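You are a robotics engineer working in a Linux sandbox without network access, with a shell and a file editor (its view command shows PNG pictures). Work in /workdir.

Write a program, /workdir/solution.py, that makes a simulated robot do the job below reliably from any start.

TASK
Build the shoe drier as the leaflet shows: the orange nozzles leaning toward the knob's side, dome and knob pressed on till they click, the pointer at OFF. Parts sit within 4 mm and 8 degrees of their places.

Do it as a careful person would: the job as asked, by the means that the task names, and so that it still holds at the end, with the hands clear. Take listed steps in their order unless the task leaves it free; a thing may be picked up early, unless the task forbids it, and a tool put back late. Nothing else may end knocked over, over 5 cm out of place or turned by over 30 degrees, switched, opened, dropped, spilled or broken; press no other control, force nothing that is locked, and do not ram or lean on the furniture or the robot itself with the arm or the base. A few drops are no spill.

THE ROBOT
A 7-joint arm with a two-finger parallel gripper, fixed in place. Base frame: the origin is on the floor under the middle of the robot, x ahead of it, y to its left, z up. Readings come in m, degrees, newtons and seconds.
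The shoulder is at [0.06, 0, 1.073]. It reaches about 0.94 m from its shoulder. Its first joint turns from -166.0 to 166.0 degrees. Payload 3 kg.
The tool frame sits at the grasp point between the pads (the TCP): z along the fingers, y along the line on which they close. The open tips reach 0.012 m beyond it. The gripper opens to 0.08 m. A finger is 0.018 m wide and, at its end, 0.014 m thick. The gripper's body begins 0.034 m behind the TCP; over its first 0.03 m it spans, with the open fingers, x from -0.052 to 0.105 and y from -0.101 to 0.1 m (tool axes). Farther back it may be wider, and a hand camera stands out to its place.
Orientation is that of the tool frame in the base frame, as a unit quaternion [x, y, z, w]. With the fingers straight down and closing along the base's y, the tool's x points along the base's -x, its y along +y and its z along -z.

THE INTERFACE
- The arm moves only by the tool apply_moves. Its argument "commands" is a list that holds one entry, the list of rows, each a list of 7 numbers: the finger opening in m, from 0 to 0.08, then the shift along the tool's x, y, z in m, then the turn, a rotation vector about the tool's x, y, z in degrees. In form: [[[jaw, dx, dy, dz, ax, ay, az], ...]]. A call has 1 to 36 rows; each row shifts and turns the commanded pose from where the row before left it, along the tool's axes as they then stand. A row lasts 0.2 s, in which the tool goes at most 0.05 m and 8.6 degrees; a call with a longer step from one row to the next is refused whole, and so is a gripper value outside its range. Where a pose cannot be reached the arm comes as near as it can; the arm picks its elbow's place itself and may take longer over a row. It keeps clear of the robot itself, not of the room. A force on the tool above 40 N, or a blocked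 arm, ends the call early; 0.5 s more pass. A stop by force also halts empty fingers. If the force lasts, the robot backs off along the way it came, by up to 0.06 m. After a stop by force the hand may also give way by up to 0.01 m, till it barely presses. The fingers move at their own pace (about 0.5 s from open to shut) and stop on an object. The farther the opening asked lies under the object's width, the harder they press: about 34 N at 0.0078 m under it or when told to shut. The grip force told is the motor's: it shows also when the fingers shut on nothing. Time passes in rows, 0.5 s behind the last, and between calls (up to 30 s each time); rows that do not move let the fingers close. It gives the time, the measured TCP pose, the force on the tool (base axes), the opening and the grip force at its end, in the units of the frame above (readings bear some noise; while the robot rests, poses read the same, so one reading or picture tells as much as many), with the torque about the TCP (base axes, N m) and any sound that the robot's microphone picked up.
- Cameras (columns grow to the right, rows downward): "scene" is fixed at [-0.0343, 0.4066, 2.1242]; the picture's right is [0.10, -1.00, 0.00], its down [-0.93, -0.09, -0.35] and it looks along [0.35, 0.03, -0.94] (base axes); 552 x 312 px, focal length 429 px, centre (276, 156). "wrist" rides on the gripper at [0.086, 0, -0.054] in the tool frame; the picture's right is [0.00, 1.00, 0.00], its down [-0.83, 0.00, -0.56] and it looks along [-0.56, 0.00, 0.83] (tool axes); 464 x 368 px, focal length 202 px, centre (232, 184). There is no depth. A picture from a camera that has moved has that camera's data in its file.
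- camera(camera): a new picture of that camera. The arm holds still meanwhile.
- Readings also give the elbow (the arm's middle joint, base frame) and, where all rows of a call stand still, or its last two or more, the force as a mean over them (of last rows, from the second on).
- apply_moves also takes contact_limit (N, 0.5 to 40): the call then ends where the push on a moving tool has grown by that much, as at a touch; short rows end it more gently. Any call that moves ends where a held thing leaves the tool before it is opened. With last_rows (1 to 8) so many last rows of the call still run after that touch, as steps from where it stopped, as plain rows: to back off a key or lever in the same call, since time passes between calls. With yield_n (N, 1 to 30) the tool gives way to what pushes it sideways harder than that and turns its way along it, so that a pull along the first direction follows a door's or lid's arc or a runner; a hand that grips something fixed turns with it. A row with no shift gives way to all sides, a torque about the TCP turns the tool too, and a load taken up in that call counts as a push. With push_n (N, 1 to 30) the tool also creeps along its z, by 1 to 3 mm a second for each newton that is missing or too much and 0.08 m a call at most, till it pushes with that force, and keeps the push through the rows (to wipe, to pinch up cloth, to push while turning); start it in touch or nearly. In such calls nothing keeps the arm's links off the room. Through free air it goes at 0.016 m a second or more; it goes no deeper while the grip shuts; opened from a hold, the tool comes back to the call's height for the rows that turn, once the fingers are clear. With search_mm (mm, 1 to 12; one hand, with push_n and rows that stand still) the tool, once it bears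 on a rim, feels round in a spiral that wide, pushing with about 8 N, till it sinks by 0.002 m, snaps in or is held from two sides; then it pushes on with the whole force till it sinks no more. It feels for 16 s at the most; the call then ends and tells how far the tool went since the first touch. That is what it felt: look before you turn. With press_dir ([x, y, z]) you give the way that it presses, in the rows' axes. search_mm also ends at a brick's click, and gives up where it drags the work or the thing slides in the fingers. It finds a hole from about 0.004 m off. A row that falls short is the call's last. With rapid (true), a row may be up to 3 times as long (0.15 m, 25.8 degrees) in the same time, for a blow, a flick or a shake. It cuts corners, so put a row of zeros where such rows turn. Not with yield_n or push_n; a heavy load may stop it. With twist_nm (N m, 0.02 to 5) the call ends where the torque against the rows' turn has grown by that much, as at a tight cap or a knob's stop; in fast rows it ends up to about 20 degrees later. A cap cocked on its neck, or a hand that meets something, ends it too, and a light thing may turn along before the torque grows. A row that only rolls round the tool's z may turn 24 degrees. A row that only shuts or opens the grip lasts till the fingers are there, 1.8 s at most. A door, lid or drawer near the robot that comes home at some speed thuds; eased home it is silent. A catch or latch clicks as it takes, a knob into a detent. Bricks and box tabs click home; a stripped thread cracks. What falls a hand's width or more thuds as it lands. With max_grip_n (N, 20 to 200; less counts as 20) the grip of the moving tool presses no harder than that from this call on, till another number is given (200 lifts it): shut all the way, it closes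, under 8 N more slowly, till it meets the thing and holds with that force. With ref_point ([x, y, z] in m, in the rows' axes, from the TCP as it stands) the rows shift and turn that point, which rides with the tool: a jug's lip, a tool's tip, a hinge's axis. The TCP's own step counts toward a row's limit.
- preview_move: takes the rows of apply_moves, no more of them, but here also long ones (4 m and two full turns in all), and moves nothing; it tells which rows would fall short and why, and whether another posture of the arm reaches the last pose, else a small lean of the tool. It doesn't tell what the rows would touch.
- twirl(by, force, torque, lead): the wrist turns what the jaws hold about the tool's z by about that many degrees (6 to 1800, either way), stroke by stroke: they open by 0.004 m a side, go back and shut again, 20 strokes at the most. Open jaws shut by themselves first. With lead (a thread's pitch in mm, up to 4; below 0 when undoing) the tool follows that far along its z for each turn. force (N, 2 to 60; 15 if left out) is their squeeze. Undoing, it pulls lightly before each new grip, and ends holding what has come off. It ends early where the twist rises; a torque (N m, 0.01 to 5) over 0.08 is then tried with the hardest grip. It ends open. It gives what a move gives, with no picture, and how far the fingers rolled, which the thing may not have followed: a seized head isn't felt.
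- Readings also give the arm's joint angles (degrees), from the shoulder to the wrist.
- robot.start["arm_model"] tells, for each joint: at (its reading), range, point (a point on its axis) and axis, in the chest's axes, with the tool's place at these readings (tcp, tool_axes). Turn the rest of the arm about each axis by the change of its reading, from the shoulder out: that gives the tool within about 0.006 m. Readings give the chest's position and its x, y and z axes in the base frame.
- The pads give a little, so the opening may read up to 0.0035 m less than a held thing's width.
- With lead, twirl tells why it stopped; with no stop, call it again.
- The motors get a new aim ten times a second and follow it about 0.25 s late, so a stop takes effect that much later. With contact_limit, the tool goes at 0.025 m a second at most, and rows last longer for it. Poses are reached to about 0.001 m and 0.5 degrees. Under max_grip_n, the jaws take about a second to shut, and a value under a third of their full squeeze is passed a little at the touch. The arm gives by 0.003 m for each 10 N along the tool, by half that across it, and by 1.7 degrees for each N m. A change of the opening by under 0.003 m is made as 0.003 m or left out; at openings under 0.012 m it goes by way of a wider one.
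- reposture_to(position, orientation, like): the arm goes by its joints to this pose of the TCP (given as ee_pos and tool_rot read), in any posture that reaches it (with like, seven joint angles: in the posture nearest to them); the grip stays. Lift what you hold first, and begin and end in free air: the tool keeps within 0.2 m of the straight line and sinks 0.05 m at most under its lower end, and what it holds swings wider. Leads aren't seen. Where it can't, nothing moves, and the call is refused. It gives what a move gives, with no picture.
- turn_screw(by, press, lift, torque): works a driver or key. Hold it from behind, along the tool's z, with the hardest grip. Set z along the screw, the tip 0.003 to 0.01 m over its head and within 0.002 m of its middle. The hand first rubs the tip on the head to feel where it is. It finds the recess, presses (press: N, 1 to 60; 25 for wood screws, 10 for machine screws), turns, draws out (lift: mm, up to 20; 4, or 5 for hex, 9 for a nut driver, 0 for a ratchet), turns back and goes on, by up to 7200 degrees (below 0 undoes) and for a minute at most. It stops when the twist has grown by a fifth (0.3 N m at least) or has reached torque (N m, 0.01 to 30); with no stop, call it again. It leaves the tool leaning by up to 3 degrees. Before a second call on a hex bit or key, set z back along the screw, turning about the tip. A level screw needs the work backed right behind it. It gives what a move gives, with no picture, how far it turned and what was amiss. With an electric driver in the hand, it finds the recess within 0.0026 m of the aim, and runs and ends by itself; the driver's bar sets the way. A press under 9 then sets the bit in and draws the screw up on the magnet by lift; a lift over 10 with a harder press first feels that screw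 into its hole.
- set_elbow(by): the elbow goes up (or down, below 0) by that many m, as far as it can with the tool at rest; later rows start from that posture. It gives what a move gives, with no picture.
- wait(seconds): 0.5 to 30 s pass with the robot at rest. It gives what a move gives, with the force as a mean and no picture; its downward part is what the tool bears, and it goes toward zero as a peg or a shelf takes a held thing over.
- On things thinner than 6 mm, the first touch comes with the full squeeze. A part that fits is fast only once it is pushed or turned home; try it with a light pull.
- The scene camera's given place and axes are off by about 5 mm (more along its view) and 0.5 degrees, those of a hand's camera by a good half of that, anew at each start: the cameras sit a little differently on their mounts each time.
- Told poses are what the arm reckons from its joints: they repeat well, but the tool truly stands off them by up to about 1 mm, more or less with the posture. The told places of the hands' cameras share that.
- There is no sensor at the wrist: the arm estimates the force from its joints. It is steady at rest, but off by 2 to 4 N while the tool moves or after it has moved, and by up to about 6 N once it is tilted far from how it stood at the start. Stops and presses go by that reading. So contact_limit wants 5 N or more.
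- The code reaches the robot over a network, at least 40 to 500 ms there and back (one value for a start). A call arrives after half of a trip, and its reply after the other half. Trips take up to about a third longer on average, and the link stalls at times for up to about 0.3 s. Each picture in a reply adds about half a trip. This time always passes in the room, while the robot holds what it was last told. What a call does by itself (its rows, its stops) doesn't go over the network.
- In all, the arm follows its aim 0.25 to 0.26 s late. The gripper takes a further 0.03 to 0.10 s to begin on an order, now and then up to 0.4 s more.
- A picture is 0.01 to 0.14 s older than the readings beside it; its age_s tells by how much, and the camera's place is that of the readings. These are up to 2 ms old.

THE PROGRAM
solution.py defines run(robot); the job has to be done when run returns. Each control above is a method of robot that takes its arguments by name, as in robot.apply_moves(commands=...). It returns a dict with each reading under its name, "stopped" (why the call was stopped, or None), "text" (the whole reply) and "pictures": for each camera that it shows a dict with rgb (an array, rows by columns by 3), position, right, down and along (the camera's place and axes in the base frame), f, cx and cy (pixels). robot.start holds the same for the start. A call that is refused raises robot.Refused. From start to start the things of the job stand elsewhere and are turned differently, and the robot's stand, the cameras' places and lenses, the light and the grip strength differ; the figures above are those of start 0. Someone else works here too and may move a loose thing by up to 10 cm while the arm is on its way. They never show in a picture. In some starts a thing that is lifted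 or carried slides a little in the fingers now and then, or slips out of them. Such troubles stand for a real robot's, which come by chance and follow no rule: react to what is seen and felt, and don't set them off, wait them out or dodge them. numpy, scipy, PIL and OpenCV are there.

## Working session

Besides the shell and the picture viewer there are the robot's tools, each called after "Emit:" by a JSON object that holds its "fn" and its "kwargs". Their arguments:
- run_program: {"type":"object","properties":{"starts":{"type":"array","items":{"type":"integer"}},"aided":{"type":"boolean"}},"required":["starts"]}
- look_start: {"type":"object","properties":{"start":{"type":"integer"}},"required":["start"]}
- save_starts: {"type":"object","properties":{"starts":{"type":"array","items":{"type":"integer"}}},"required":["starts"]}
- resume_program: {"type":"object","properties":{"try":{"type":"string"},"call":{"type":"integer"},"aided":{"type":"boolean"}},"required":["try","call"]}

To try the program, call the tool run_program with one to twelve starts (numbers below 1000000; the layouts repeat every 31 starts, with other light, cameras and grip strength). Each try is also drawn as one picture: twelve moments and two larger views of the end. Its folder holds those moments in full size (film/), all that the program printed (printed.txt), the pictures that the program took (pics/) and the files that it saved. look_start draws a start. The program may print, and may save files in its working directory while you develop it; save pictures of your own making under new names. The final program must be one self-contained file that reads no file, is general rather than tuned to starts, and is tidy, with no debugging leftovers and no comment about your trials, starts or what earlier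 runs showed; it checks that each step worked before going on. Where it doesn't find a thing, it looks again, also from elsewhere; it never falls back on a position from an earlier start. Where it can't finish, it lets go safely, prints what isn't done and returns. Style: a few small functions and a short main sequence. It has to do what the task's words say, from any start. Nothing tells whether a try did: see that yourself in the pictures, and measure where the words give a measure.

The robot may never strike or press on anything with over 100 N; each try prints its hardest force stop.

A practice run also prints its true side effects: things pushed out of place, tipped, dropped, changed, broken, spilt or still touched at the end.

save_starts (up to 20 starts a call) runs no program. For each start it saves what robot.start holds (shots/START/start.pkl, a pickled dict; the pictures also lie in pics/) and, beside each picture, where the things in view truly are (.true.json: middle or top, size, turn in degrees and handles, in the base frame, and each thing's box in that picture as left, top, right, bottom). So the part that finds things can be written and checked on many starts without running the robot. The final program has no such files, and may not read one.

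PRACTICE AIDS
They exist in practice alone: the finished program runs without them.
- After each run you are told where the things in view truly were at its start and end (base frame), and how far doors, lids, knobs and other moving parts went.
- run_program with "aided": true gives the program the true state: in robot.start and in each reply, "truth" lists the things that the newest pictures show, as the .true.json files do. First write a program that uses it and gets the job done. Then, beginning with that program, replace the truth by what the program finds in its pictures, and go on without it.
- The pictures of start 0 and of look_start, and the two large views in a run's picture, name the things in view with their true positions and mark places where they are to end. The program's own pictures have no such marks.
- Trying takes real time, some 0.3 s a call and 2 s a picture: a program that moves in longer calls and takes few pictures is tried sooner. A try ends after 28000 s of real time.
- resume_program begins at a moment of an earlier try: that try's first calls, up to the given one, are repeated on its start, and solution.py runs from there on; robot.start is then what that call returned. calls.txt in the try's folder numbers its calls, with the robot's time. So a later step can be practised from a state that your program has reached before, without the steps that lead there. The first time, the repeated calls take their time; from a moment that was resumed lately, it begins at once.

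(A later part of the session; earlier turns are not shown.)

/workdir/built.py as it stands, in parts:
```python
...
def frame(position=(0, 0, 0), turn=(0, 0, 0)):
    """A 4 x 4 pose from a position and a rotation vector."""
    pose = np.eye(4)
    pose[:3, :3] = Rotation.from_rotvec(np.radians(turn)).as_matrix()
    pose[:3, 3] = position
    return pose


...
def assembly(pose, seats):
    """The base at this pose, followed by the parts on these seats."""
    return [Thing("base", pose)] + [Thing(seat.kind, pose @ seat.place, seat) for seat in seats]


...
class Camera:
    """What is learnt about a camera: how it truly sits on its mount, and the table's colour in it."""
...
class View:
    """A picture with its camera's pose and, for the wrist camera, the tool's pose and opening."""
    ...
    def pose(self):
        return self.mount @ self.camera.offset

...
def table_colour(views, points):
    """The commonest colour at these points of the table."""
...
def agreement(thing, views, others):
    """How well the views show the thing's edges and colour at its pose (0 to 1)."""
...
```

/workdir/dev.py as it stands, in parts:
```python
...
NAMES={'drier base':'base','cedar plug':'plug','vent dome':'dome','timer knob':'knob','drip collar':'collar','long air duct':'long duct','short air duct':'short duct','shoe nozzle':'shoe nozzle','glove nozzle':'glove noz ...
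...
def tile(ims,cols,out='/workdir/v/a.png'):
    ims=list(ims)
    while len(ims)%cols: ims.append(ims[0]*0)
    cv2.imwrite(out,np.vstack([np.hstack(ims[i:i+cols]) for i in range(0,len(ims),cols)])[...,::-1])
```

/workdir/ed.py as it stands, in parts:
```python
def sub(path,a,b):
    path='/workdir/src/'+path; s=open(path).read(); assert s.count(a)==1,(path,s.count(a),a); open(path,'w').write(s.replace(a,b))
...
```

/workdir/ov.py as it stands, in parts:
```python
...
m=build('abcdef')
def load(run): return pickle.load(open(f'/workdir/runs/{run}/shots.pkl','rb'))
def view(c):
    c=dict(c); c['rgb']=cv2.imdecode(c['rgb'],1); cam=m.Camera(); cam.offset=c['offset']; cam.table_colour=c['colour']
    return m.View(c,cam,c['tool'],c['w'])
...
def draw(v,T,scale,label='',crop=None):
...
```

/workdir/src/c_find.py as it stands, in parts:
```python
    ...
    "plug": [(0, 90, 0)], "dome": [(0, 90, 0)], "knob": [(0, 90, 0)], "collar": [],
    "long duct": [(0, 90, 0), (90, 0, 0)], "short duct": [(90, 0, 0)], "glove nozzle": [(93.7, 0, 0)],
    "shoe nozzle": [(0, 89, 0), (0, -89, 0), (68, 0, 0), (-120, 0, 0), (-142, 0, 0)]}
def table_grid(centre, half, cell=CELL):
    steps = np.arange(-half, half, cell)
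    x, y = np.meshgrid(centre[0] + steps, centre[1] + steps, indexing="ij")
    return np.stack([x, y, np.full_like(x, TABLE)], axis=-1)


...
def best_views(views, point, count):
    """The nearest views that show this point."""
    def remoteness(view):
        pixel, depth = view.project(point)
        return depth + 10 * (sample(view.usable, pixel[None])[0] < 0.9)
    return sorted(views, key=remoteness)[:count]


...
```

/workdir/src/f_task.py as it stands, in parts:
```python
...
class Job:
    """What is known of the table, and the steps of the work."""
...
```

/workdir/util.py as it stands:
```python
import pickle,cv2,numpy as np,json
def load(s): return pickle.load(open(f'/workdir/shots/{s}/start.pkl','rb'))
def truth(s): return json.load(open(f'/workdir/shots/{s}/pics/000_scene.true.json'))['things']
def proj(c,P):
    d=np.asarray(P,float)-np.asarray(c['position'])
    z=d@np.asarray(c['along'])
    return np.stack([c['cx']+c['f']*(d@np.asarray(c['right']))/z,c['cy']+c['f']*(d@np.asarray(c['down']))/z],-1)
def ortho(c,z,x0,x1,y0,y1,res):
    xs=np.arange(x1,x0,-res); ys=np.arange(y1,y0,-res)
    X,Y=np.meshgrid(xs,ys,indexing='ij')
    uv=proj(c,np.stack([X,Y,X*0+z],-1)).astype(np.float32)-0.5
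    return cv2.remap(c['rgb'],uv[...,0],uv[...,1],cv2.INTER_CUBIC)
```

```bash
cd /workdir && cat src/dev_suffix.py mk.py ov.py dev.py x_drop.py lg.py ed.py; ls runs | tail -20
```

```text
# ================= development instrumentation
import pickle, time, traceback
LOG = open('log.txt', 'w')
SHOTS = []
def say(*a):
    LOG.write(' '.join(str(x) for x in a) + '\n'); LOG.flush()
def mm(v): return np.round(np.asarray(v) * 1000, 1).tolist()
def pp(p): return f'{mm(p[:3,3])} y{yaw_of(p):.1f} t{np.degrees(np.arccos(np.clip(p[2,2],-1,1))):.1f}'
def dd(a, b):
    return f'd{mm(b[:3,3]-a[:3,3])} r{np.round(turn_of(b@inverse(a)),1).tolist()}'
JOB = []; TRUE = []
class Spy:
    def __init__(s, r): s.r = r; s.start = r.start; s.Refused = r.Refused; s.n = 0; s.last = r.start
    def __getattr__(s, name):
        def call(**k):
            s.n += 1
            try: rep = getattr(s.r, name)(**k)
            except s.r.Refused as e:
                say('   REFUSED', name, e, np.round(k.get('like', []), 0), s.last['joint angles']); raise
            if name == 'camera' and k['camera'] == 'scene': say(f'   #{s.n} scene')
            elif name == 'camera':
                j = JOB[0]; c = dict(rep['pictures'][k['camera']])
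                c.update(tool=j.hand.pose, w=j.hand.width, offset=j.hand.camera.offset, colour=j.hand.camera.table_colour, truth=rep.get('truth'), name=TAG[-1], call=s.n,
                         things=[(t.kind, t.pose, SEATS.index(t.seat) if t.seat else None, t is j.hand.part) for t in j.things])
                c['rgb'] = cv2.imencode('.png', np.asarray(c['rgb']))[1]
                say(f'   #{s.n} shot {len(SHOTS)}'); SHOTS.append(c)
                for t in c['truth'] or []:
                    if t['name'] in ('shoe drier leaflet',): continue
                    old = [x for x in TRUE if x[0] == t['name']]; h = j.hand.pose[:3, 3]
                    d = min([np.linalg.norm(np.subtract(x[1], t['centre'])) for x in old] + [9])
                    near = np.linalg.norm(np.subtract(t['centre'], h)[:2]) < .03
                    if d > .003 and not near and not TAG[-1].startswith('survey') or (d > .003 and TAG[-1].startswith('survey') and len(SHOTS) > 9) or (t['tilt'] > 3 and d > .001): say('  TRUTH', t['name'], t['centre'], t['yaw'], 'tilt', t['tilt'], 'd%.3f' % d, 'held' if near else '')
                    if d > .001: TRUE.append((t['name'], t['centre']))
            else:
                s.last = rep
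                opt = {a: b for a, b in k.items() if a in ('contact_limit', 'push_n')}
                st = rep['stopped'] or ''
                if 'changed by as much' in st: st = 'CL'
                say(f'   #{s.n} {name[:3]} t{rep["t"]} {mm(rep["ee_pos"])} F{rep["force"]} w{rep["grip_width"]}', opt or '', rep.get('heard') or '', st[:200],
                    rep['joint angles'] if name[:3] == 'rep' else '', [x[:200] for x in rep['text'].split('\n') if x.startswith('the tool')] if 'search_mm' in k else '', [x for x in rep['text'].split('\n') if 'short' in x or 'could not' in x] or '')
            return rep
        return call
TAG = ['']
def wrap(cls, name, show=None):
    f = getattr(cls, name)
    def g(self, *a, **k):
        what = next((x.kind if hasattr(x, 'kind') else x.part.kind for x in a if hasattr(x, 'kind') or getattr(x, 'part', None) is not None), '')
        TAG.append(f'{name} {what}'); say(' ' * (len(TAG) - 2) + '>', name, what)
        try:
            r = f(self, *a, **k)
            if show: say('  =', name, show(self, r, *a))
            return r
        except Trouble as e:
            say('  !!', name, e); raise
        finally: TAG.pop()
    setattr(cls, name, g)
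wrap(Job, 'survey', lambda s, r: '; '.join(f'{t.kind} {pp(t.pose)}' for t in s.things if not t.seat) + f' | cam {mm(s.hand.camera.offset[:3,3])} {np.round(turn_of(s.hand.camera.offset),2)} bare {len(s.bare)}')
wrap(Job, 'approach', lambda s, r, m: f'{r} strain {m.strain:.1f} lean {np.degrees(np.arcsin((m.part.pose@m.take)[2,0])):.0f} w {m.width:.4f}' + (' FALLEN' if m.part.fallen else ''))
wrap(Job, 'insert', lambda s, r, m, g, *a: f'{r} clicked {s.hand.clicked} {dd(g, twin(m.part.kind, m.part.pose, g))}')
wrap(Job, 'sits', lambda s, r, p: f'{r} {dd(s.base.pose@p.seat.place, twin(p.kind, p.pose, s.base.pose@p.seat.place))}')
for n in ('mount', 'inspect', 'line_up', 'set_down', 'back_off', 'take', 'next_move'): wrap(Job, n)
for n in ('wriggle', 'search'): wrap(Hand, n)
QUIET = [0]
_mg = Job.measure_grip
def _measure_grip(self):
    view = self.hand.look(); p = self.hand.part.pose; QUIET[0] = 9; t0 = time.process_time()
    try: _mg(self)
    finally: QUIET[0] = 0
    say('     grip', dd(p, twin(self.hand.part.kind, self.hand.part.pose, p)), 'a%.2f' % _agree(self.hand.part, [view], self.things), 'MULTI' if time.process_time() - t0 > .6 else '')
Job.measure_grip = _measure_grip
_best, _agree = best_fit, agreement
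def best_fit(kind, poses, *a, **k):
    r = _best(kind, poses, *a, **k)
    if QUIET[0] < 3: say('     fit', kind, dd(poses[0], r[1]), 'a%.2f' % r[0])
    return r
_settle = settle
def settle(kind, poses, views, others):
    r = _settle(kind, poses, views, others)
    if not TAG[-1].startswith('survey'): say('     settle', kind, 'a%.2f' % r[0], dd(poses[0], twin(kind, r[1].pose, poses[0])))
    return r
_init = Job.__init__
def _new(self, robot): _init(self, robot); JOB.append(self)
Job.__init__ = _new
_run = run
def run(robot):
    t0 = time.time(); spy = Spy(robot)
    try: _run(spy)
    except Exception: say(traceback.format_exc()); print(traceback.format_exc()[-600:])
    finally:
        pickle.dump(SHOTS, open('shots.pkl', 'wb')); say('end', spy.last['t'], 'real', round(time.time() - t0), 'cpu', round(time.process_time()), spy.last.get('stops so far'))
import glob,sys
src=''.join(open(f).read() for f in sorted(glob.glob('/workdir/src/[a-z]_*.py')))
if 'final' not in sys.argv: src+=open('/workdir/src/dev_suffix.py').read()
for a in sys.argv[1:]:
    if a.endswith('.py'): src+=open(a).read()
compile(src,'s','exec'); open('/workdir/solution.py','w').write(src); print(len(src.splitlines()),'lines')
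"""ov.py RUN idxs scale cols [crop] : overlays of the things as known at the NEXT shot (after fitting), raw if idx is negative"""
from dev import *
m=build('abcdef')
def load(run): return pickle.load(open(f'/workdir/runs/{run}/shots.pkl','rb'))
def view(c):
    c=dict(c); c['rgb']=cv2.imdecode(c['rgb'],1); cam=m.Camera(); cam.offset=c['offset']; cam.table_colour=c['colour']
    return m.View(c,cam,c['tool'],c['w'])
def things(c): return [m.Thing(k,p,m.SEATS[s] if s is not None else None) for k,p,s,h in c['things']]
def held(c,T): return next((t for t,x in zip(T,c['things']) if x[3]),None)
def draw(v,T,scale,label='',crop=None):
    im=cv2.resize(v.rgb.astype(np.uint8),None,fx=scale,fy=scale,interpolation=cv2.INTER_CUBIC)
    for t in T:
        try: P,_=m.outline(t,v,T)
        except Exception: continue
        for u in ((v.project(P)[0]+.5)*scale).astype(int): im[max(u[1]-1,0):u[1]+(scale>2),max(u[0]-1,0):u[0]+(scale>2)]=(0,255,255)
    im=np.ascontiguousarray(im[::-1,::-1])
    if crop: im=np.ascontiguousarray(im[int(crop[1]*scale):int(crop[3]*scale),int(crop[0]*scale):int(crop[2]*scale)])
    cv2.putText(im,label,(5,18),0,0.55,(255,0,0),2); return im
if __name__=='__main__':
    S=load(sys.argv[1]); crop=eval(sys.argv[5]) if len(sys.argv)>5 else None
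    tile([draw(view(S[abs(i)]),things(S[i]) if i>=0 else [],float(sys.argv[3]),f"{abs(i)} {S[abs(i)]['name']}",crop) for i in map(int,sys.argv[2].split(','))],int(sys.argv[4]))
import pickle,glob,re,numpy as np,cv2,json,sys
NAMES={'drier base':'base','cedar plug':'plug','vent dome':'dome','timer knob':'knob','drip collar':'collar','long air duct':'long duct','short air duct':'short duct','shoe nozzle':'shoe nozzle','glove nozzle':'glove nozzle','shoe drier leaflet':'leaflet'}
import types
def build(parts=None):
    src=''.join(open(f).read() for f in sorted(glob.glob('/workdir/src/[a-z]_*.py')) if parts is None or f.split('/')[-1][0] in parts)
    open('/workdir/built.py','w').write(src)
    m=types.ModuleType('built'); sys.modules['built']=m; exec(compile(src,'/workdir/built.py','exec'),m.__dict__); return m
def surveys():
    d={int(re.findall(r'start(\d+)',f)[0]):f for f in glob.glob('/workdir/runs/01[12]_start*/shots.pkl')}
    return dict(sorted(d.items(),key=lambda kv:kv[0]%31))
def true_things(m,shots):
    out=[]
    for s in shots:
        for t in s['truth'] or []:
            if t['name'] not in NAMES: continue
            k=NAMES[t['name']]; T=m.upright(*t['centre'][:2],t['foot_top_z'][0],t['yaw'])
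            if k=='shoe nozzle': T=T@m.frame((0,.012,0))
            if not any(o.kind==k and np.linalg.norm(o.pose[:2,3]-T[:2,3])<.01 for o in out): out.append(m.Thing(k,T))
    return out
def tile(ims,cols,out='/workdir/v/a.png'):
    ims=list(ims)
    while len(ims)%cols: ims.append(ims[0]*0)
    cv2.imwrite(out,np.vstack([np.hstack(ims[i:i+cols]) for i in range(0,len(ims),cols)])[...,::-1])

def _run(robot):
    job = Job(robot); hand = job.hand; job.survey()
    rng = np.random.default_rng(int(abs(job.base.pose[0, 3]) * 1e6))
    for part in sorted(loose(job.things), key=lambda t: -t.shape.vertices[:, 2].max() * (t.kind != 'long duct')):
        move = best_move(part, part.pose, Room(job.things, part))
        if move.strain > 6: continue
        try:
            if not job.approach(move): continue
            job.take(move)
            h = rng.choice([0.0, 0.03, 0.15]); a = rng.uniform(0, 6.28)
            hand.move(raised(hand.pose, h + 0.01) @ frame(turn=(8 * np.cos(a), 16 * np.sin(a), 0)))
            hand.release(0.07); say('DROP', part.kind, h)
        except Trouble as e:
            hand.release(0.07)
        job.things = without(job.things, part); hand.move(raised(hand.pose, 0.1))
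    job.close_ups = []; job.surveys = 0
    TAG.append('survey'); job.look_around(job.base.middle); job.go_home()
"""lg.py RUNPREFIX : short digest of the logs"""
import sys,glob,re
for f in sorted(glob.glob(f'/workdir/runs/{sys.argv[1]}*/log.txt')):
    out=[]; cur=''; lows=[]; aside=[]
    L=open(f).read().split('\n')
    for i,l in enumerate(L):
        s=l.strip()
        if s.startswith('> approach'): cur=s[11:]
        if s.startswith('> set_down'): aside.append(s[11:])
        if s.startswith('!!') and not L[i-1].strip().startswith('!!'): out.append(f'[{i}] '+s)
        if s.startswith('TRUTH') and 'd9.000' not in s and not ('held' in s and int(re.search(r'tilt (\d+)',s)[1])<8): out.append(f'[{i}] '+s[:120])
        if s.startswith(('REFUSED','Traceback','end')): out.append(f'[{i}] '+s[:170])
        if 'MULTI' in s: out.append(f'[{i}] {cur} '+s)
        if s.startswith(('= insert False','= sits False','= approach False')) or 'FALLEN' in s: out.append(f'[{i}] {cur} '+s[:75])
        if s.startswith(('> wriggle','> search')): out.append(f'[{i}] {cur} '+s)
        if s.startswith('= insert True') and cur in('dome','knob') and 'clicked False' in s: out.append(f'[{i}] {cur} NOCLICK '+s[:70])
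        if s.startswith('#') and re.search('passed its limit|blocked|short|could not|thud|pop|crack',s): out.append(f'[{i}] {cur} '+s[:230])
        a=re.search(r' a(0\.\d\d)',s)
        if a and float(a[1])<.42: lows.append(f'{i}:{s.split(" d[")[0].split(" a0")[0]} {a[1]}')
    print('==',f.split('/')[-2],'aside:',','.join(aside)); print('\n'.join('  '+o for o in out[:int(sys.argv[2]) if len(sys.argv)>2 else 25]))
    if lows: print('  low:',', '.join(lows[:10]))
def sub(path,a,b):
    path='/workdir/src/'+path; s=open(path).read(); assert s.count(a)==1,(path,s.count(a),a); open(path,'w').write(s.replace(a,b))
def cut(path,a,b,new):
    "replaces from a up to (not including) b; b=None: to the end"
    path='/workdir/src/'+path; s=open(path).read(); assert s.count(a)==1,(path,s.count(a),a); i=s.index(a); j=len(s) if b is None else s.index(b,i+1)
    open(path,'w').write(s[:i]+new+s[j:])
014_start12
014_start17
014_start2
014_start23
014_start27
014_start29
015_start11
016_start11
017_start11
017_start12
017_start17
017_start2
017_start23
017_start29
018_start12
019_start12
020_start10
020_start16
020_start20
020_start7
```

```bash
cd /workdir && cat t_plan2.py; ls runs/020_start7 runs/020_start7/film; cat runs/020_start7/printed.txt | tail -30
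```

```text
from dev import *
import time
from util import truth
m=build('abcdef')
def layout(l):
    T=[]
    for st in (l,l+31,l+62):
        try: T.append({'truth':truth(st)})
        except Exception: pass
    for st,f in surveys().items():
        if st%31==l: T+=pickle.load(open(f,'rb'))
    T=true_things(m,T); T.sort(key=lambda t:t.kind!='base'); return T
def bare_of(T):
    grid=m.table_grid(T[0].pose[:3,3],.7,.016); among=m.Delaunay(np.vstack([t.corners[:,:2] for t in T]))
    return grid[(among.find_simplex(grid[...,:2])>=0)&(abs(m.reach_of(grid)-.57)<.16)]
class FakeHand(m.Hand):
    def __init__(s): s.pose=m.tool_pose(np.array([.387,.1375,1.1]),0); s.part=None; s.width=s.opening=.05; s.notes=''
    def move(s,g): s.pose=g
    def swing(s,g): s.pose=g
    def go(s,g,T):
        try: s.travel(g,T)
        except m.Trouble: s.notes+=' NOWAY'+('c' if s.part else 'e'); s.pose=g
def play(T,line):
    job=m.Job.__new__(m.Job); job.things=T; job.bare=bare_of(T); job.clearings=0; job.looked_ahead=False; h=FakeHand()
    def tl(mv): 
        l=np.degrees(np.arcsin((mv.part.pose@mv.take)[2,0])); return f'{mv.strain:.0f}'+(f'/{l:.0f}' if abs(l)>12 else '')
    for _ in range(40):
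        if not m.empty_seats(T): break
        try: mv=job.next_move()
        except m.Trouble as e: return line+' TROUBLE '+str(e)
        p=mv.part
        if not mv.seat: line+=f' [{"F " if p.fallen else ""}{p.kind} {tl(mv)} w{mv.width*1000:.0f}]'
        elif mv.strain>3: line+=f' {p.kind}:{tl(mv)}'
        h.width=h.opening=mv.opening; h.go(m.raised(p.pose@mv.take,m.HOVER),T)
        h.hold(p,m.raised(p.pose,m.HOVER)); h.width=mv.width; h.opening=0
        h.go(m.raised(mv.goal@mv.leave,.055 if mv.seat else m.HOVER),T); h.part=None
        p.pose,p.seat=mv.goal,mv.seat
        if not p.fallen and not p.seat: p.pose=m.upright(*p.pose[:2,3],m.TABLE,m.yaw_of(p.pose))
        line+=h.notes; h.notes=''
    for sh in (0,8,-8,20,-20):
        for pose in m.survey_poses(T[0].middle,sh,1.08): h.go(pose,T)
    h.go(FakeHand().pose,T)
    return line+h.notes
def one(l):
    t0=time.time(); T=layout(l)
    return play(T,f'{l} n{len(T)}')+f' t{time.time()-t0:.0f}'
if __name__=='__main__':
    import multiprocessing as mp
    with mp.Pool(2) as p:
        for l in p.imap(one,[int(a) for a in sys.argv[1:]] or range(31)): print(l,flush=True)
runs/020_start7:
calls.txt
film
film.png
log.txt
pics
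printed.txt
shots.pkl
solution.py

runs/020_start7/film:
00_0s.png
01_18s.png
02_37s.png
03_76s.png
04_100s.png
05_123s.png
06_156s.png
07_185s.png
08_229s.png
09_287s.png
10_336s.png
11_404s.png
```

```bash
cd /workdir && export OMP_NUM_THREADS=1 OPENBLAS_NUM_THREADS=1 && cat > t_drop0.py <<'E'
from ov import *
for run in ('020_start7','020_start10','020_start16','020_start20'):
    S=load(run)[-9:]; seen=[]
    print(run)
    for s in S:
        for t in s['truth']:
            if not any(t['name']==o['name'] and np.linalg.norm(np.subtract(t['centre'],o['centre']))<.004 for o in seen): seen.append(t)
    for t in sorted(seen,key=lambda t:t['name']): print('  ',t['name'],t['centre'],t['yaw'],t['tilt'],t.get('foot_top_z'),t.get('size'))
print(t)
S=load('020_start7')[-9:]
tile([draw(view(s),[],1,str(i)) for i,s in enumerate(S)],3)
E
python t_drop0.py
```

```text
020_start7
   cedar plug [0.284, 0.403, 0.758] 143.0 90 [0.734, 0.783] [0.035, 0.035, 0.031]
   drier base [0.474, 0.423, 0.779] -38.0 0 [0.74, 0.819] [0.3, 0.18, 0.079]
   drip collar [0.271, 0.596, 0.751] -42.0 0 [0.74, 0.762] [0.09, 0.098, 0.022]
   drip collar [0.177, 0.726, 0.751] -92.0 0 [0.74, 0.762] [0.09, 0.098, 0.022]
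   glove nozzle [0.466, 0.249, 0.751] 48.0 94 [0.737, 0.766] [0.05, 0.025, 0.07]
   glove nozzle [0.579, 0.256, 0.759] -107.0 113 [0.734, 0.784] [0.05, 0.025, 0.07]
   long air duct [0.44, 0.671, 0.757] 64.0 90 [0.74, 0.774] [0.026, 0.034, 0.16]
   long air duct [0.362, 0.811, 0.753] 98.0 90 [0.74, 0.766] [0.026, 0.034, 0.16]
   shoe drier leaflet [0.786, 0.578, 0.873] -48.0 0 [0.74, 1.005] [0.42, 0.193, 0.265]
   shoe nozzle [0.539, 0.187, 0.759] -73.0 69 [0.718, 0.8] [0.034, 0.064, 0.062]
   shoe nozzle [0.698, 0.259, 0.771] -168.0 0 [0.74, 0.802] [0.034, 0.064, 0.062]
   short air duct [0.722, 0.456, 0.752] -112.0 90 [0.74, 0.764] [0.024, 0.018, 0.1]
   short air duct [0.648, 0.222, 0.749] 50.0 90 [0.74, 0.758] [0.024, 0.018, 0.1]
   timer knob [0.419, 0.288, 0.75] 91.0 0 [0.74, 0.76] [0.029, 0.029, 0.02]
   vent dome [0.182, 0.552, 0.758] -57.0 0 [0.74, 0.777] [0.051, 0.051, 0.037]
020_start10
   cedar plug [0.343, 0.27, 0.755] 20.0 180 [0.74, 0.771] [0.035, 0.035, 0.031]
   drier base [0.502, 0.481, 0.779] 116.0 0 [0.74, 0.819] [0.3, 0.18, 0.079]
   drip collar [0.108, 0.604, 0.751] -139.0 0 [0.74, 0.762] [0.09, 0.098, 0.022]
   drip collar [0.298, 0.629, 0.751] -115.0 0 [0.74, 0.762] [0.09, 0.098, 0.022]
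   glove nozzle [0.55, 0.134, 0.751] -33.0 94 [0.737, 0.766] [0.05, 0.025, 0.07]
   glove nozzle [0.707, 0.209, 0.751] -24.0 94 [0.737, 0.766] [0.05, 0.025, 0.07]
   long air duct [0.411, 0.669, 0.783] -64.0 67 [0.739, 0.828] [0.026, 0.034, 0.16]
   long air duct [0.017, 0.693, 0.757] 86.0 90 [0.74, 0.774] [0.026, 0.034, 0.16]
   shoe drier leaflet [0.774, 0.657, 0.873] -44.0 0 [0.74, 1.005] [0.42, 0.193, 0.265]
   shoe nozzle [0.615, 0.214, 0.757] 9.0 90 [0.74, 0.774] [0.034, 0.064, 0.062]
   shoe nozzle [0.592, 0.019, 0.766] 106.0 143 [0.722, 0.81] [0.034, 0.064, 0.062]
   short air duct [0.71, 0.324, 0.749] 105.0 90 [0.74, 0.758] [0.024, 0.018, 0.1]
   short air duct [0.728, 0.097, 0.749] 0.0 90 [0.74, 0.758] [0.024, 0.018, 0.1]
   timer knob [0.392, 0.238, 0.75] 11.0 0 [0.74, 0.76] [0.029, 0.029, 0.02]
   vent dome [0.316, 0.507, 0.758] 60.0 0 [0.74, 0.777] [0.051, 0.051, 0.037]
020_start16
   cedar plug [0.161, 0.508, 0.755] -1.0 180 [0.74, 0.771] [0.035, 0.035, 0.031]
   drier base [0.32, 0.506, 0.779] 132.0 0 [0.74, 0.819] [0.3, 0.18, 0.079]
   drip collar [0.095, 0.647, 0.751] -52.0 0 [0.74, 0.762] [0.09, 0.098, 0.022]
   drip collar [-0.043, 0.803, 0.751] -70.0 0 [0.74, 0.762] [0.09, 0.098, 0.022]
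   glove nozzle [0.449, 0.177, 0.751] 28.0 94 [0.737, 0.766] [0.05, 0.025, 0.07]
   glove nozzle [0.431, 0.104, 0.775] 43.0 0 [0.74, 0.81] [0.05, 0.025, 0.07]
   long air duct [0.366, 0.626, 0.757] 38.0 90 [0.74, 0.774] [0.026, 0.034, 0.16]
   long air duct [0.22, 0.814, 0.82] -100.0 0 [0.74, 0.9] [0.026, 0.034, 0.16]
   shoe drier leaflet [0.624, 0.604, 0.873] -33.0 0 [0.74, 1.005] [0.42, 0.193, 0.265]
   shoe nozzle [0.257, 0.302, 0.771] 135.0 0 [0.74, 0.802] [0.034, 0.064, 0.062]
   shoe nozzle [0.242, 0.249, 0.766] 121.0 143 [0.722, 0.81] [0.034, 0.064, 0.062]
   short air duct [0.58, 0.432, 0.749] -120.0 90 [0.74, 0.758] [0.024, 0.018, 0.1]
   short air duct [0.381, 0.326, 0.752] 96.0 90 [0.737, 0.767] [0.024, 0.018, 0.1]
   timer knob [0.202, 0.351, 0.75] -100.0 0 [0.74, 0.76] [0.029, 0.029, 0.02]
   vent dome [0.042, 0.465, 0.758] -173.0 0 [0.74, 0.777] [0.051, 0.051, 0.037]
020_start20
   cedar plug [0.221, 0.373, 0.758] 2.0 90 [0.733, 0.783] [0.035, 0.035, 0.031]
   drier base [0.503, 0.441, 0.779] 37.0 0 [0.74, 0.819] [0.3, 0.18, 0.079]
   drip collar [0.332, 0.563, 0.751] -148.0 0 [0.74, 0.762] [0.09, 0.098, 0.022]
   drip collar [0.156, 0.766, 0.751] 89.0 0 [0.74, 0.762] [0.09, 0.098, 0.022]
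   glove nozzle [0.644, 0.379, 0.751] -33.0 94 [0.737, 0.766] [0.05, 0.025, 0.07]
   glove nozzle [0.177, -0.122, 0.057] -28.0 94 [0.042, 0.072] [0.05, 0.025, 0.07]
   long air duct [0.231, 0.676, 0.753] 128.0 90 [0.74, 0.766] [0.026, 0.034, 0.16]
   long air duct [0.317, 0.688, 0.753] -57.0 90 [0.74, 0.766] [0.026, 0.034, 0.16]
   shoe drier leaflet [0.701, 0.68, 0.873] -39.0 0 [0.74, 1.005] [0.42, 0.193, 0.265]
   shoe nozzle [0.566, 0.136, 0.771] 144.0 0 [0.74, 0.802] [0.034, 0.064, 0.062]
   shoe nozzle [0.647, 0.259, 0.757] -146.0 90 [0.74, 0.774] [0.034, 0.064, 0.062]
   short air duct [0.624, 0.15, 0.749] -3.0 90 [0.74, 0.758] [0.024, 0.018, 0.1]
   short air duct [0.801, 0.204, 0.752] 71.0 90 [0.74, 0.764] [0.024, 0.018, 0.1]
   timer knob [0.406, 0.241, 0.755] 26.0 90 [0.739, 0.771] [0.029, 0.029, 0.02]
   vent dome [0.286, 0.449, 0.758] 151.0 0 [0.74, 0.777] [0.051, 0.051, 0.037]
{'name': 'vent dome', 'centre': [0.286, 0.449, 0.758], 'size': [0.051, 0.051, 0.037], 'yaw': 151.0, 'tilt': 0, 'foot_top_z': [0.74, 0.777]}
```

View /workdir/v/a.png

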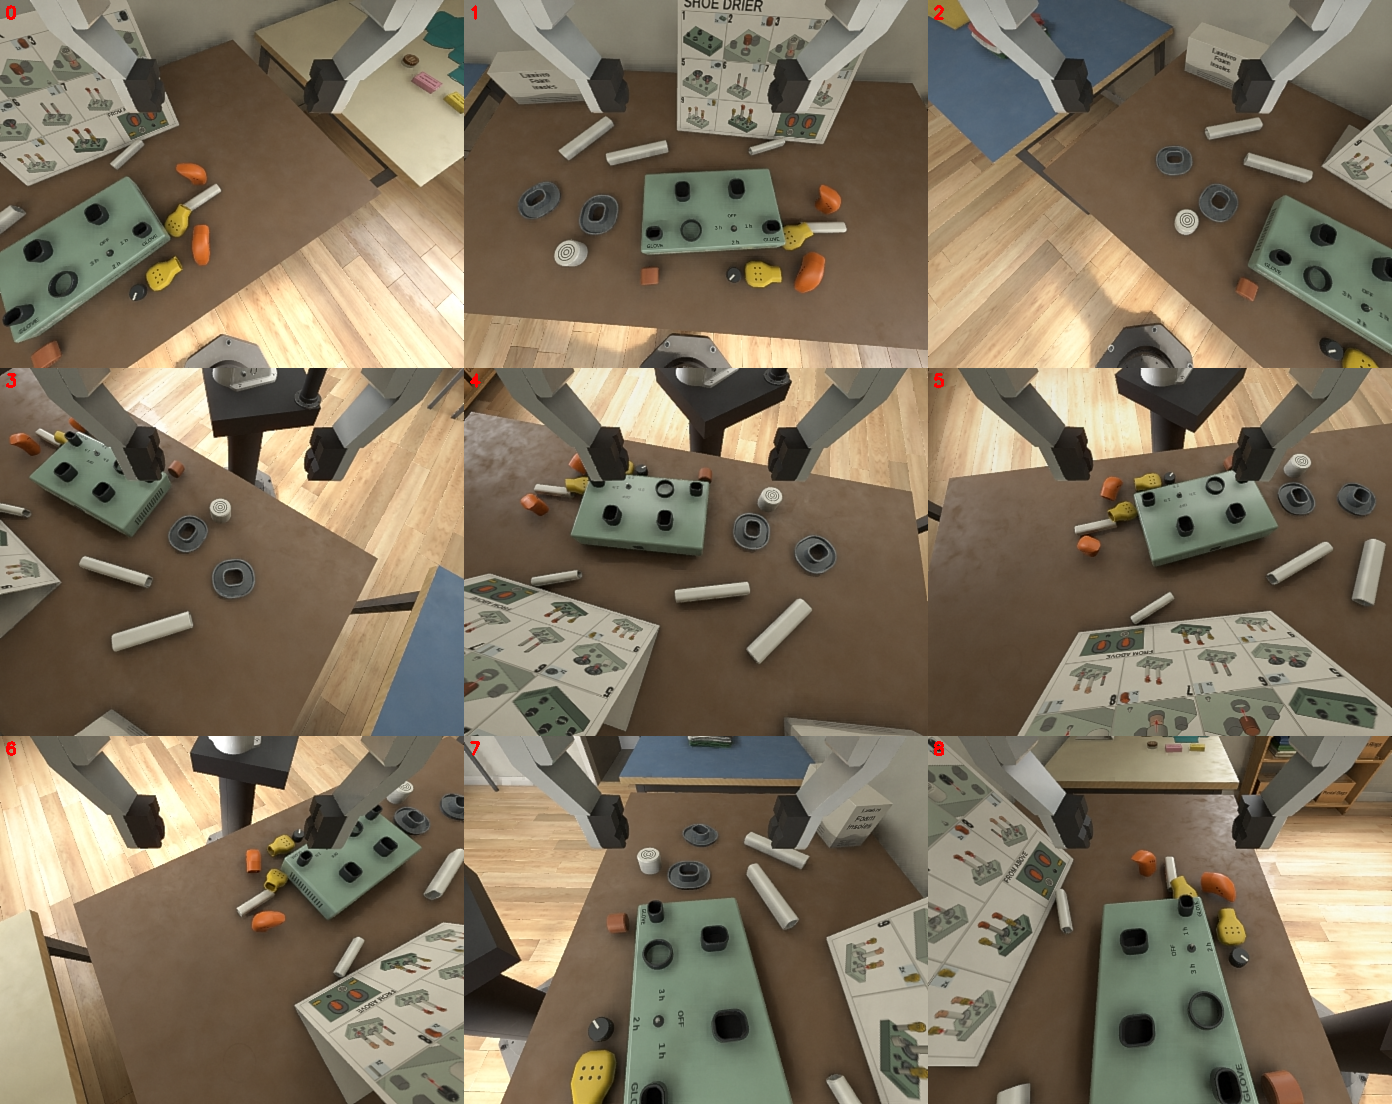

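```bash
cd /workdir && export OMP_NUM_THREADS=1 OPENBLAS_NUM_THREADS=1 && python - <<'E'
from ed import *
sub('c_find.py','"short duct": [(90, 0, 0)], "glove nozzle": [(93.7, 0, 0)],','"short duct": [(90, 0, 0), (0, 90, 0)], "glove nozzle": [(93.7, 0, 0)],')
E
cat > t_find2.py <<'E'
"""t_find2.py RUN[:first] ... : the survey's finder on saved shots"""
from ov import *
import time
def truths(S):
    seen=[]
    for s in S:
        for t in s['truth'] or []:
            if t['name'] in NAMES and not any(t['name']==o['name'] and np.linalg.norm(np.subtract(t['centre'],o['centre']))<.004 for o in seen): seen.append(t)
    return seen
def survey(S,seats=(),fresh=True):
    cam=m.Camera(); V=[]
    for c in S:
        c=dict(c)
        if c['rgb'].ndim<3: c['rgb']=cv2.imdecode(c['rgb'],1)
        V.append(m.View(c,cam,c['tool'],c['w']))
    if not fresh: cam.offset=S[-1]['offset']
    tr=truths(S); place=np.array([t for t in tr if t['name']=='drier base'][0]['centre'])
    job=m.Job.__new__(m.Job); job.things=m.assembly(m.frame(place-(0,0,.039)),seats)
    def look(place):
        cam.table_colour=m.table_colour(V,m.table_grid(place,.3,.01)); return V
    job.look_around=look; job.survey(); return job,V,tr
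def one(arg):
    run,_,first=arg.partition(':'); S=load(run); S=S[int(first):][:9] if first else S[-9:]
    t0=time.time(); job,V,tr=survey(S); out=[f'{arg} t{time.time()-t0:.0f}']; left=list(job.things)
    for t in tr:
        k=NAMES[t['name']]; c=[x for x in left if x.kind==k]
        b=min(c,key=lambda x:np.linalg.norm(x.middle-t['centre']),default=None)
        d=np.linalg.norm(b.middle-t['centre']) if b else 9
        if d<.03:
            left.remove(b); tilt=np.degrees(np.arccos(np.clip(b.pose[2,2],-1,1)))
            if k not in('leaflet','base'):
                a=m.agreement(b,m.best_views(V,b.middle,5),job.things)
                if d>.004 or abs(tilt-t['tilt']%180)>4 or t['tilt']>3 or a<.6: out.append(f'   {k} d{d*1000:.1f} tilt {tilt:.0f}/{t["tilt"]} a{a:.2f}'+(' BAD' if d>.004 or abs(tilt-t['tilt']%180)>4 else ''))
        else: out.append(f'   MISSED {k} {t["centre"]} tilt {t["tilt"]}')
    for x in left: out.append(f'   FALSE {x.kind} {np.round(x.middle,3)} tilt {np.degrees(np.arccos(np.clip(x.pose[2,2],-1,1))):.0f} a{m.agreement(x,m.best_views(V,x.middle,5),job.things):.2f}')
    pickle.dump([(t.kind,t.pose) for t in job.things],open(f'/workdir/v/{run}.pkl','wb'))
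    return '\n'.join(out)
if __name__=='__main__':
    import multiprocessing as mp
    with mp.Pool(2) as p:
        for l in p.imap(one,sys.argv[1:]): print(l,flush=True)
E
python t_find2.py 020_start7 020_start10 020_start16 020_start20
```

```text
020_start7 t40
   plug d0.6 tilt 90/90 a0.66
   long duct d1.3 tilt 90/90 a0.87
   shoe nozzle d1.5 tilt 68/69 a0.77
   short duct d1.2 tilt 90/90 a0.81
   glove nozzle d1.0 tilt 94/94 a0.81
   long duct d1.4 tilt 90/90 a0.88
   short duct d1.0 tilt 90/90 a0.78
   glove nozzle d7.3 tilt 94/113 a0.53 BAD
020_start10 t40
   plug d1.1 tilt 0/180 a0.61
   collar d2.2 tilt 0/0 a0.55
   MISSED long duct [0.411, 0.669, 0.783] tilt 67
   shoe nozzle d0.4 tilt 89/90 a0.65
   short duct d1.1 tilt 90/90 a0.80
   glove nozzle d0.9 tilt 94/94 a0.66
   collar d1.6 tilt 0/0 a0.56
   long duct d2.0 tilt 90/90 a0.76
   shoe nozzle d1.4 tilt 142/143 a0.52
   short duct d1.2 tilt 90/90 a0.75
   glove nozzle d2.1 tilt 94/94 a0.74
   FALSE long duct [0.448 0.956 0.82 ] tilt 0 a0.47
020_start16 t38
   plug d0.9 tilt 0/180 a0.68
   long duct d0.8 tilt 90/90 a0.85
   short duct d0.8 tilt 90/90 a0.85
   glove nozzle d1.2 tilt 94/94 a0.72
   shoe nozzle d2.8 tilt 120/143 a0.40 BAD
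   short duct d1.8 tilt 90/90 a0.64
020_start20 t41
   long duct d0.3 tilt 90/90 a0.87
   short duct d0.7 tilt 90/90 a0.79
   glove nozzle d1.0 tilt 94/94 a0.80
   long duct d0.4 tilt 90/90 a0.84
   shoe nozzle d0.6 tilt 89/90 a0.76
   short duct d0.6 tilt 90/90 a0.76
   MISSED glove nozzle [0.177, -0.122, 0.057] tilt 94
   knob d1.5 tilt 90/90 a0.75
   plug d0.9 tilt 90/90 a0.66
```

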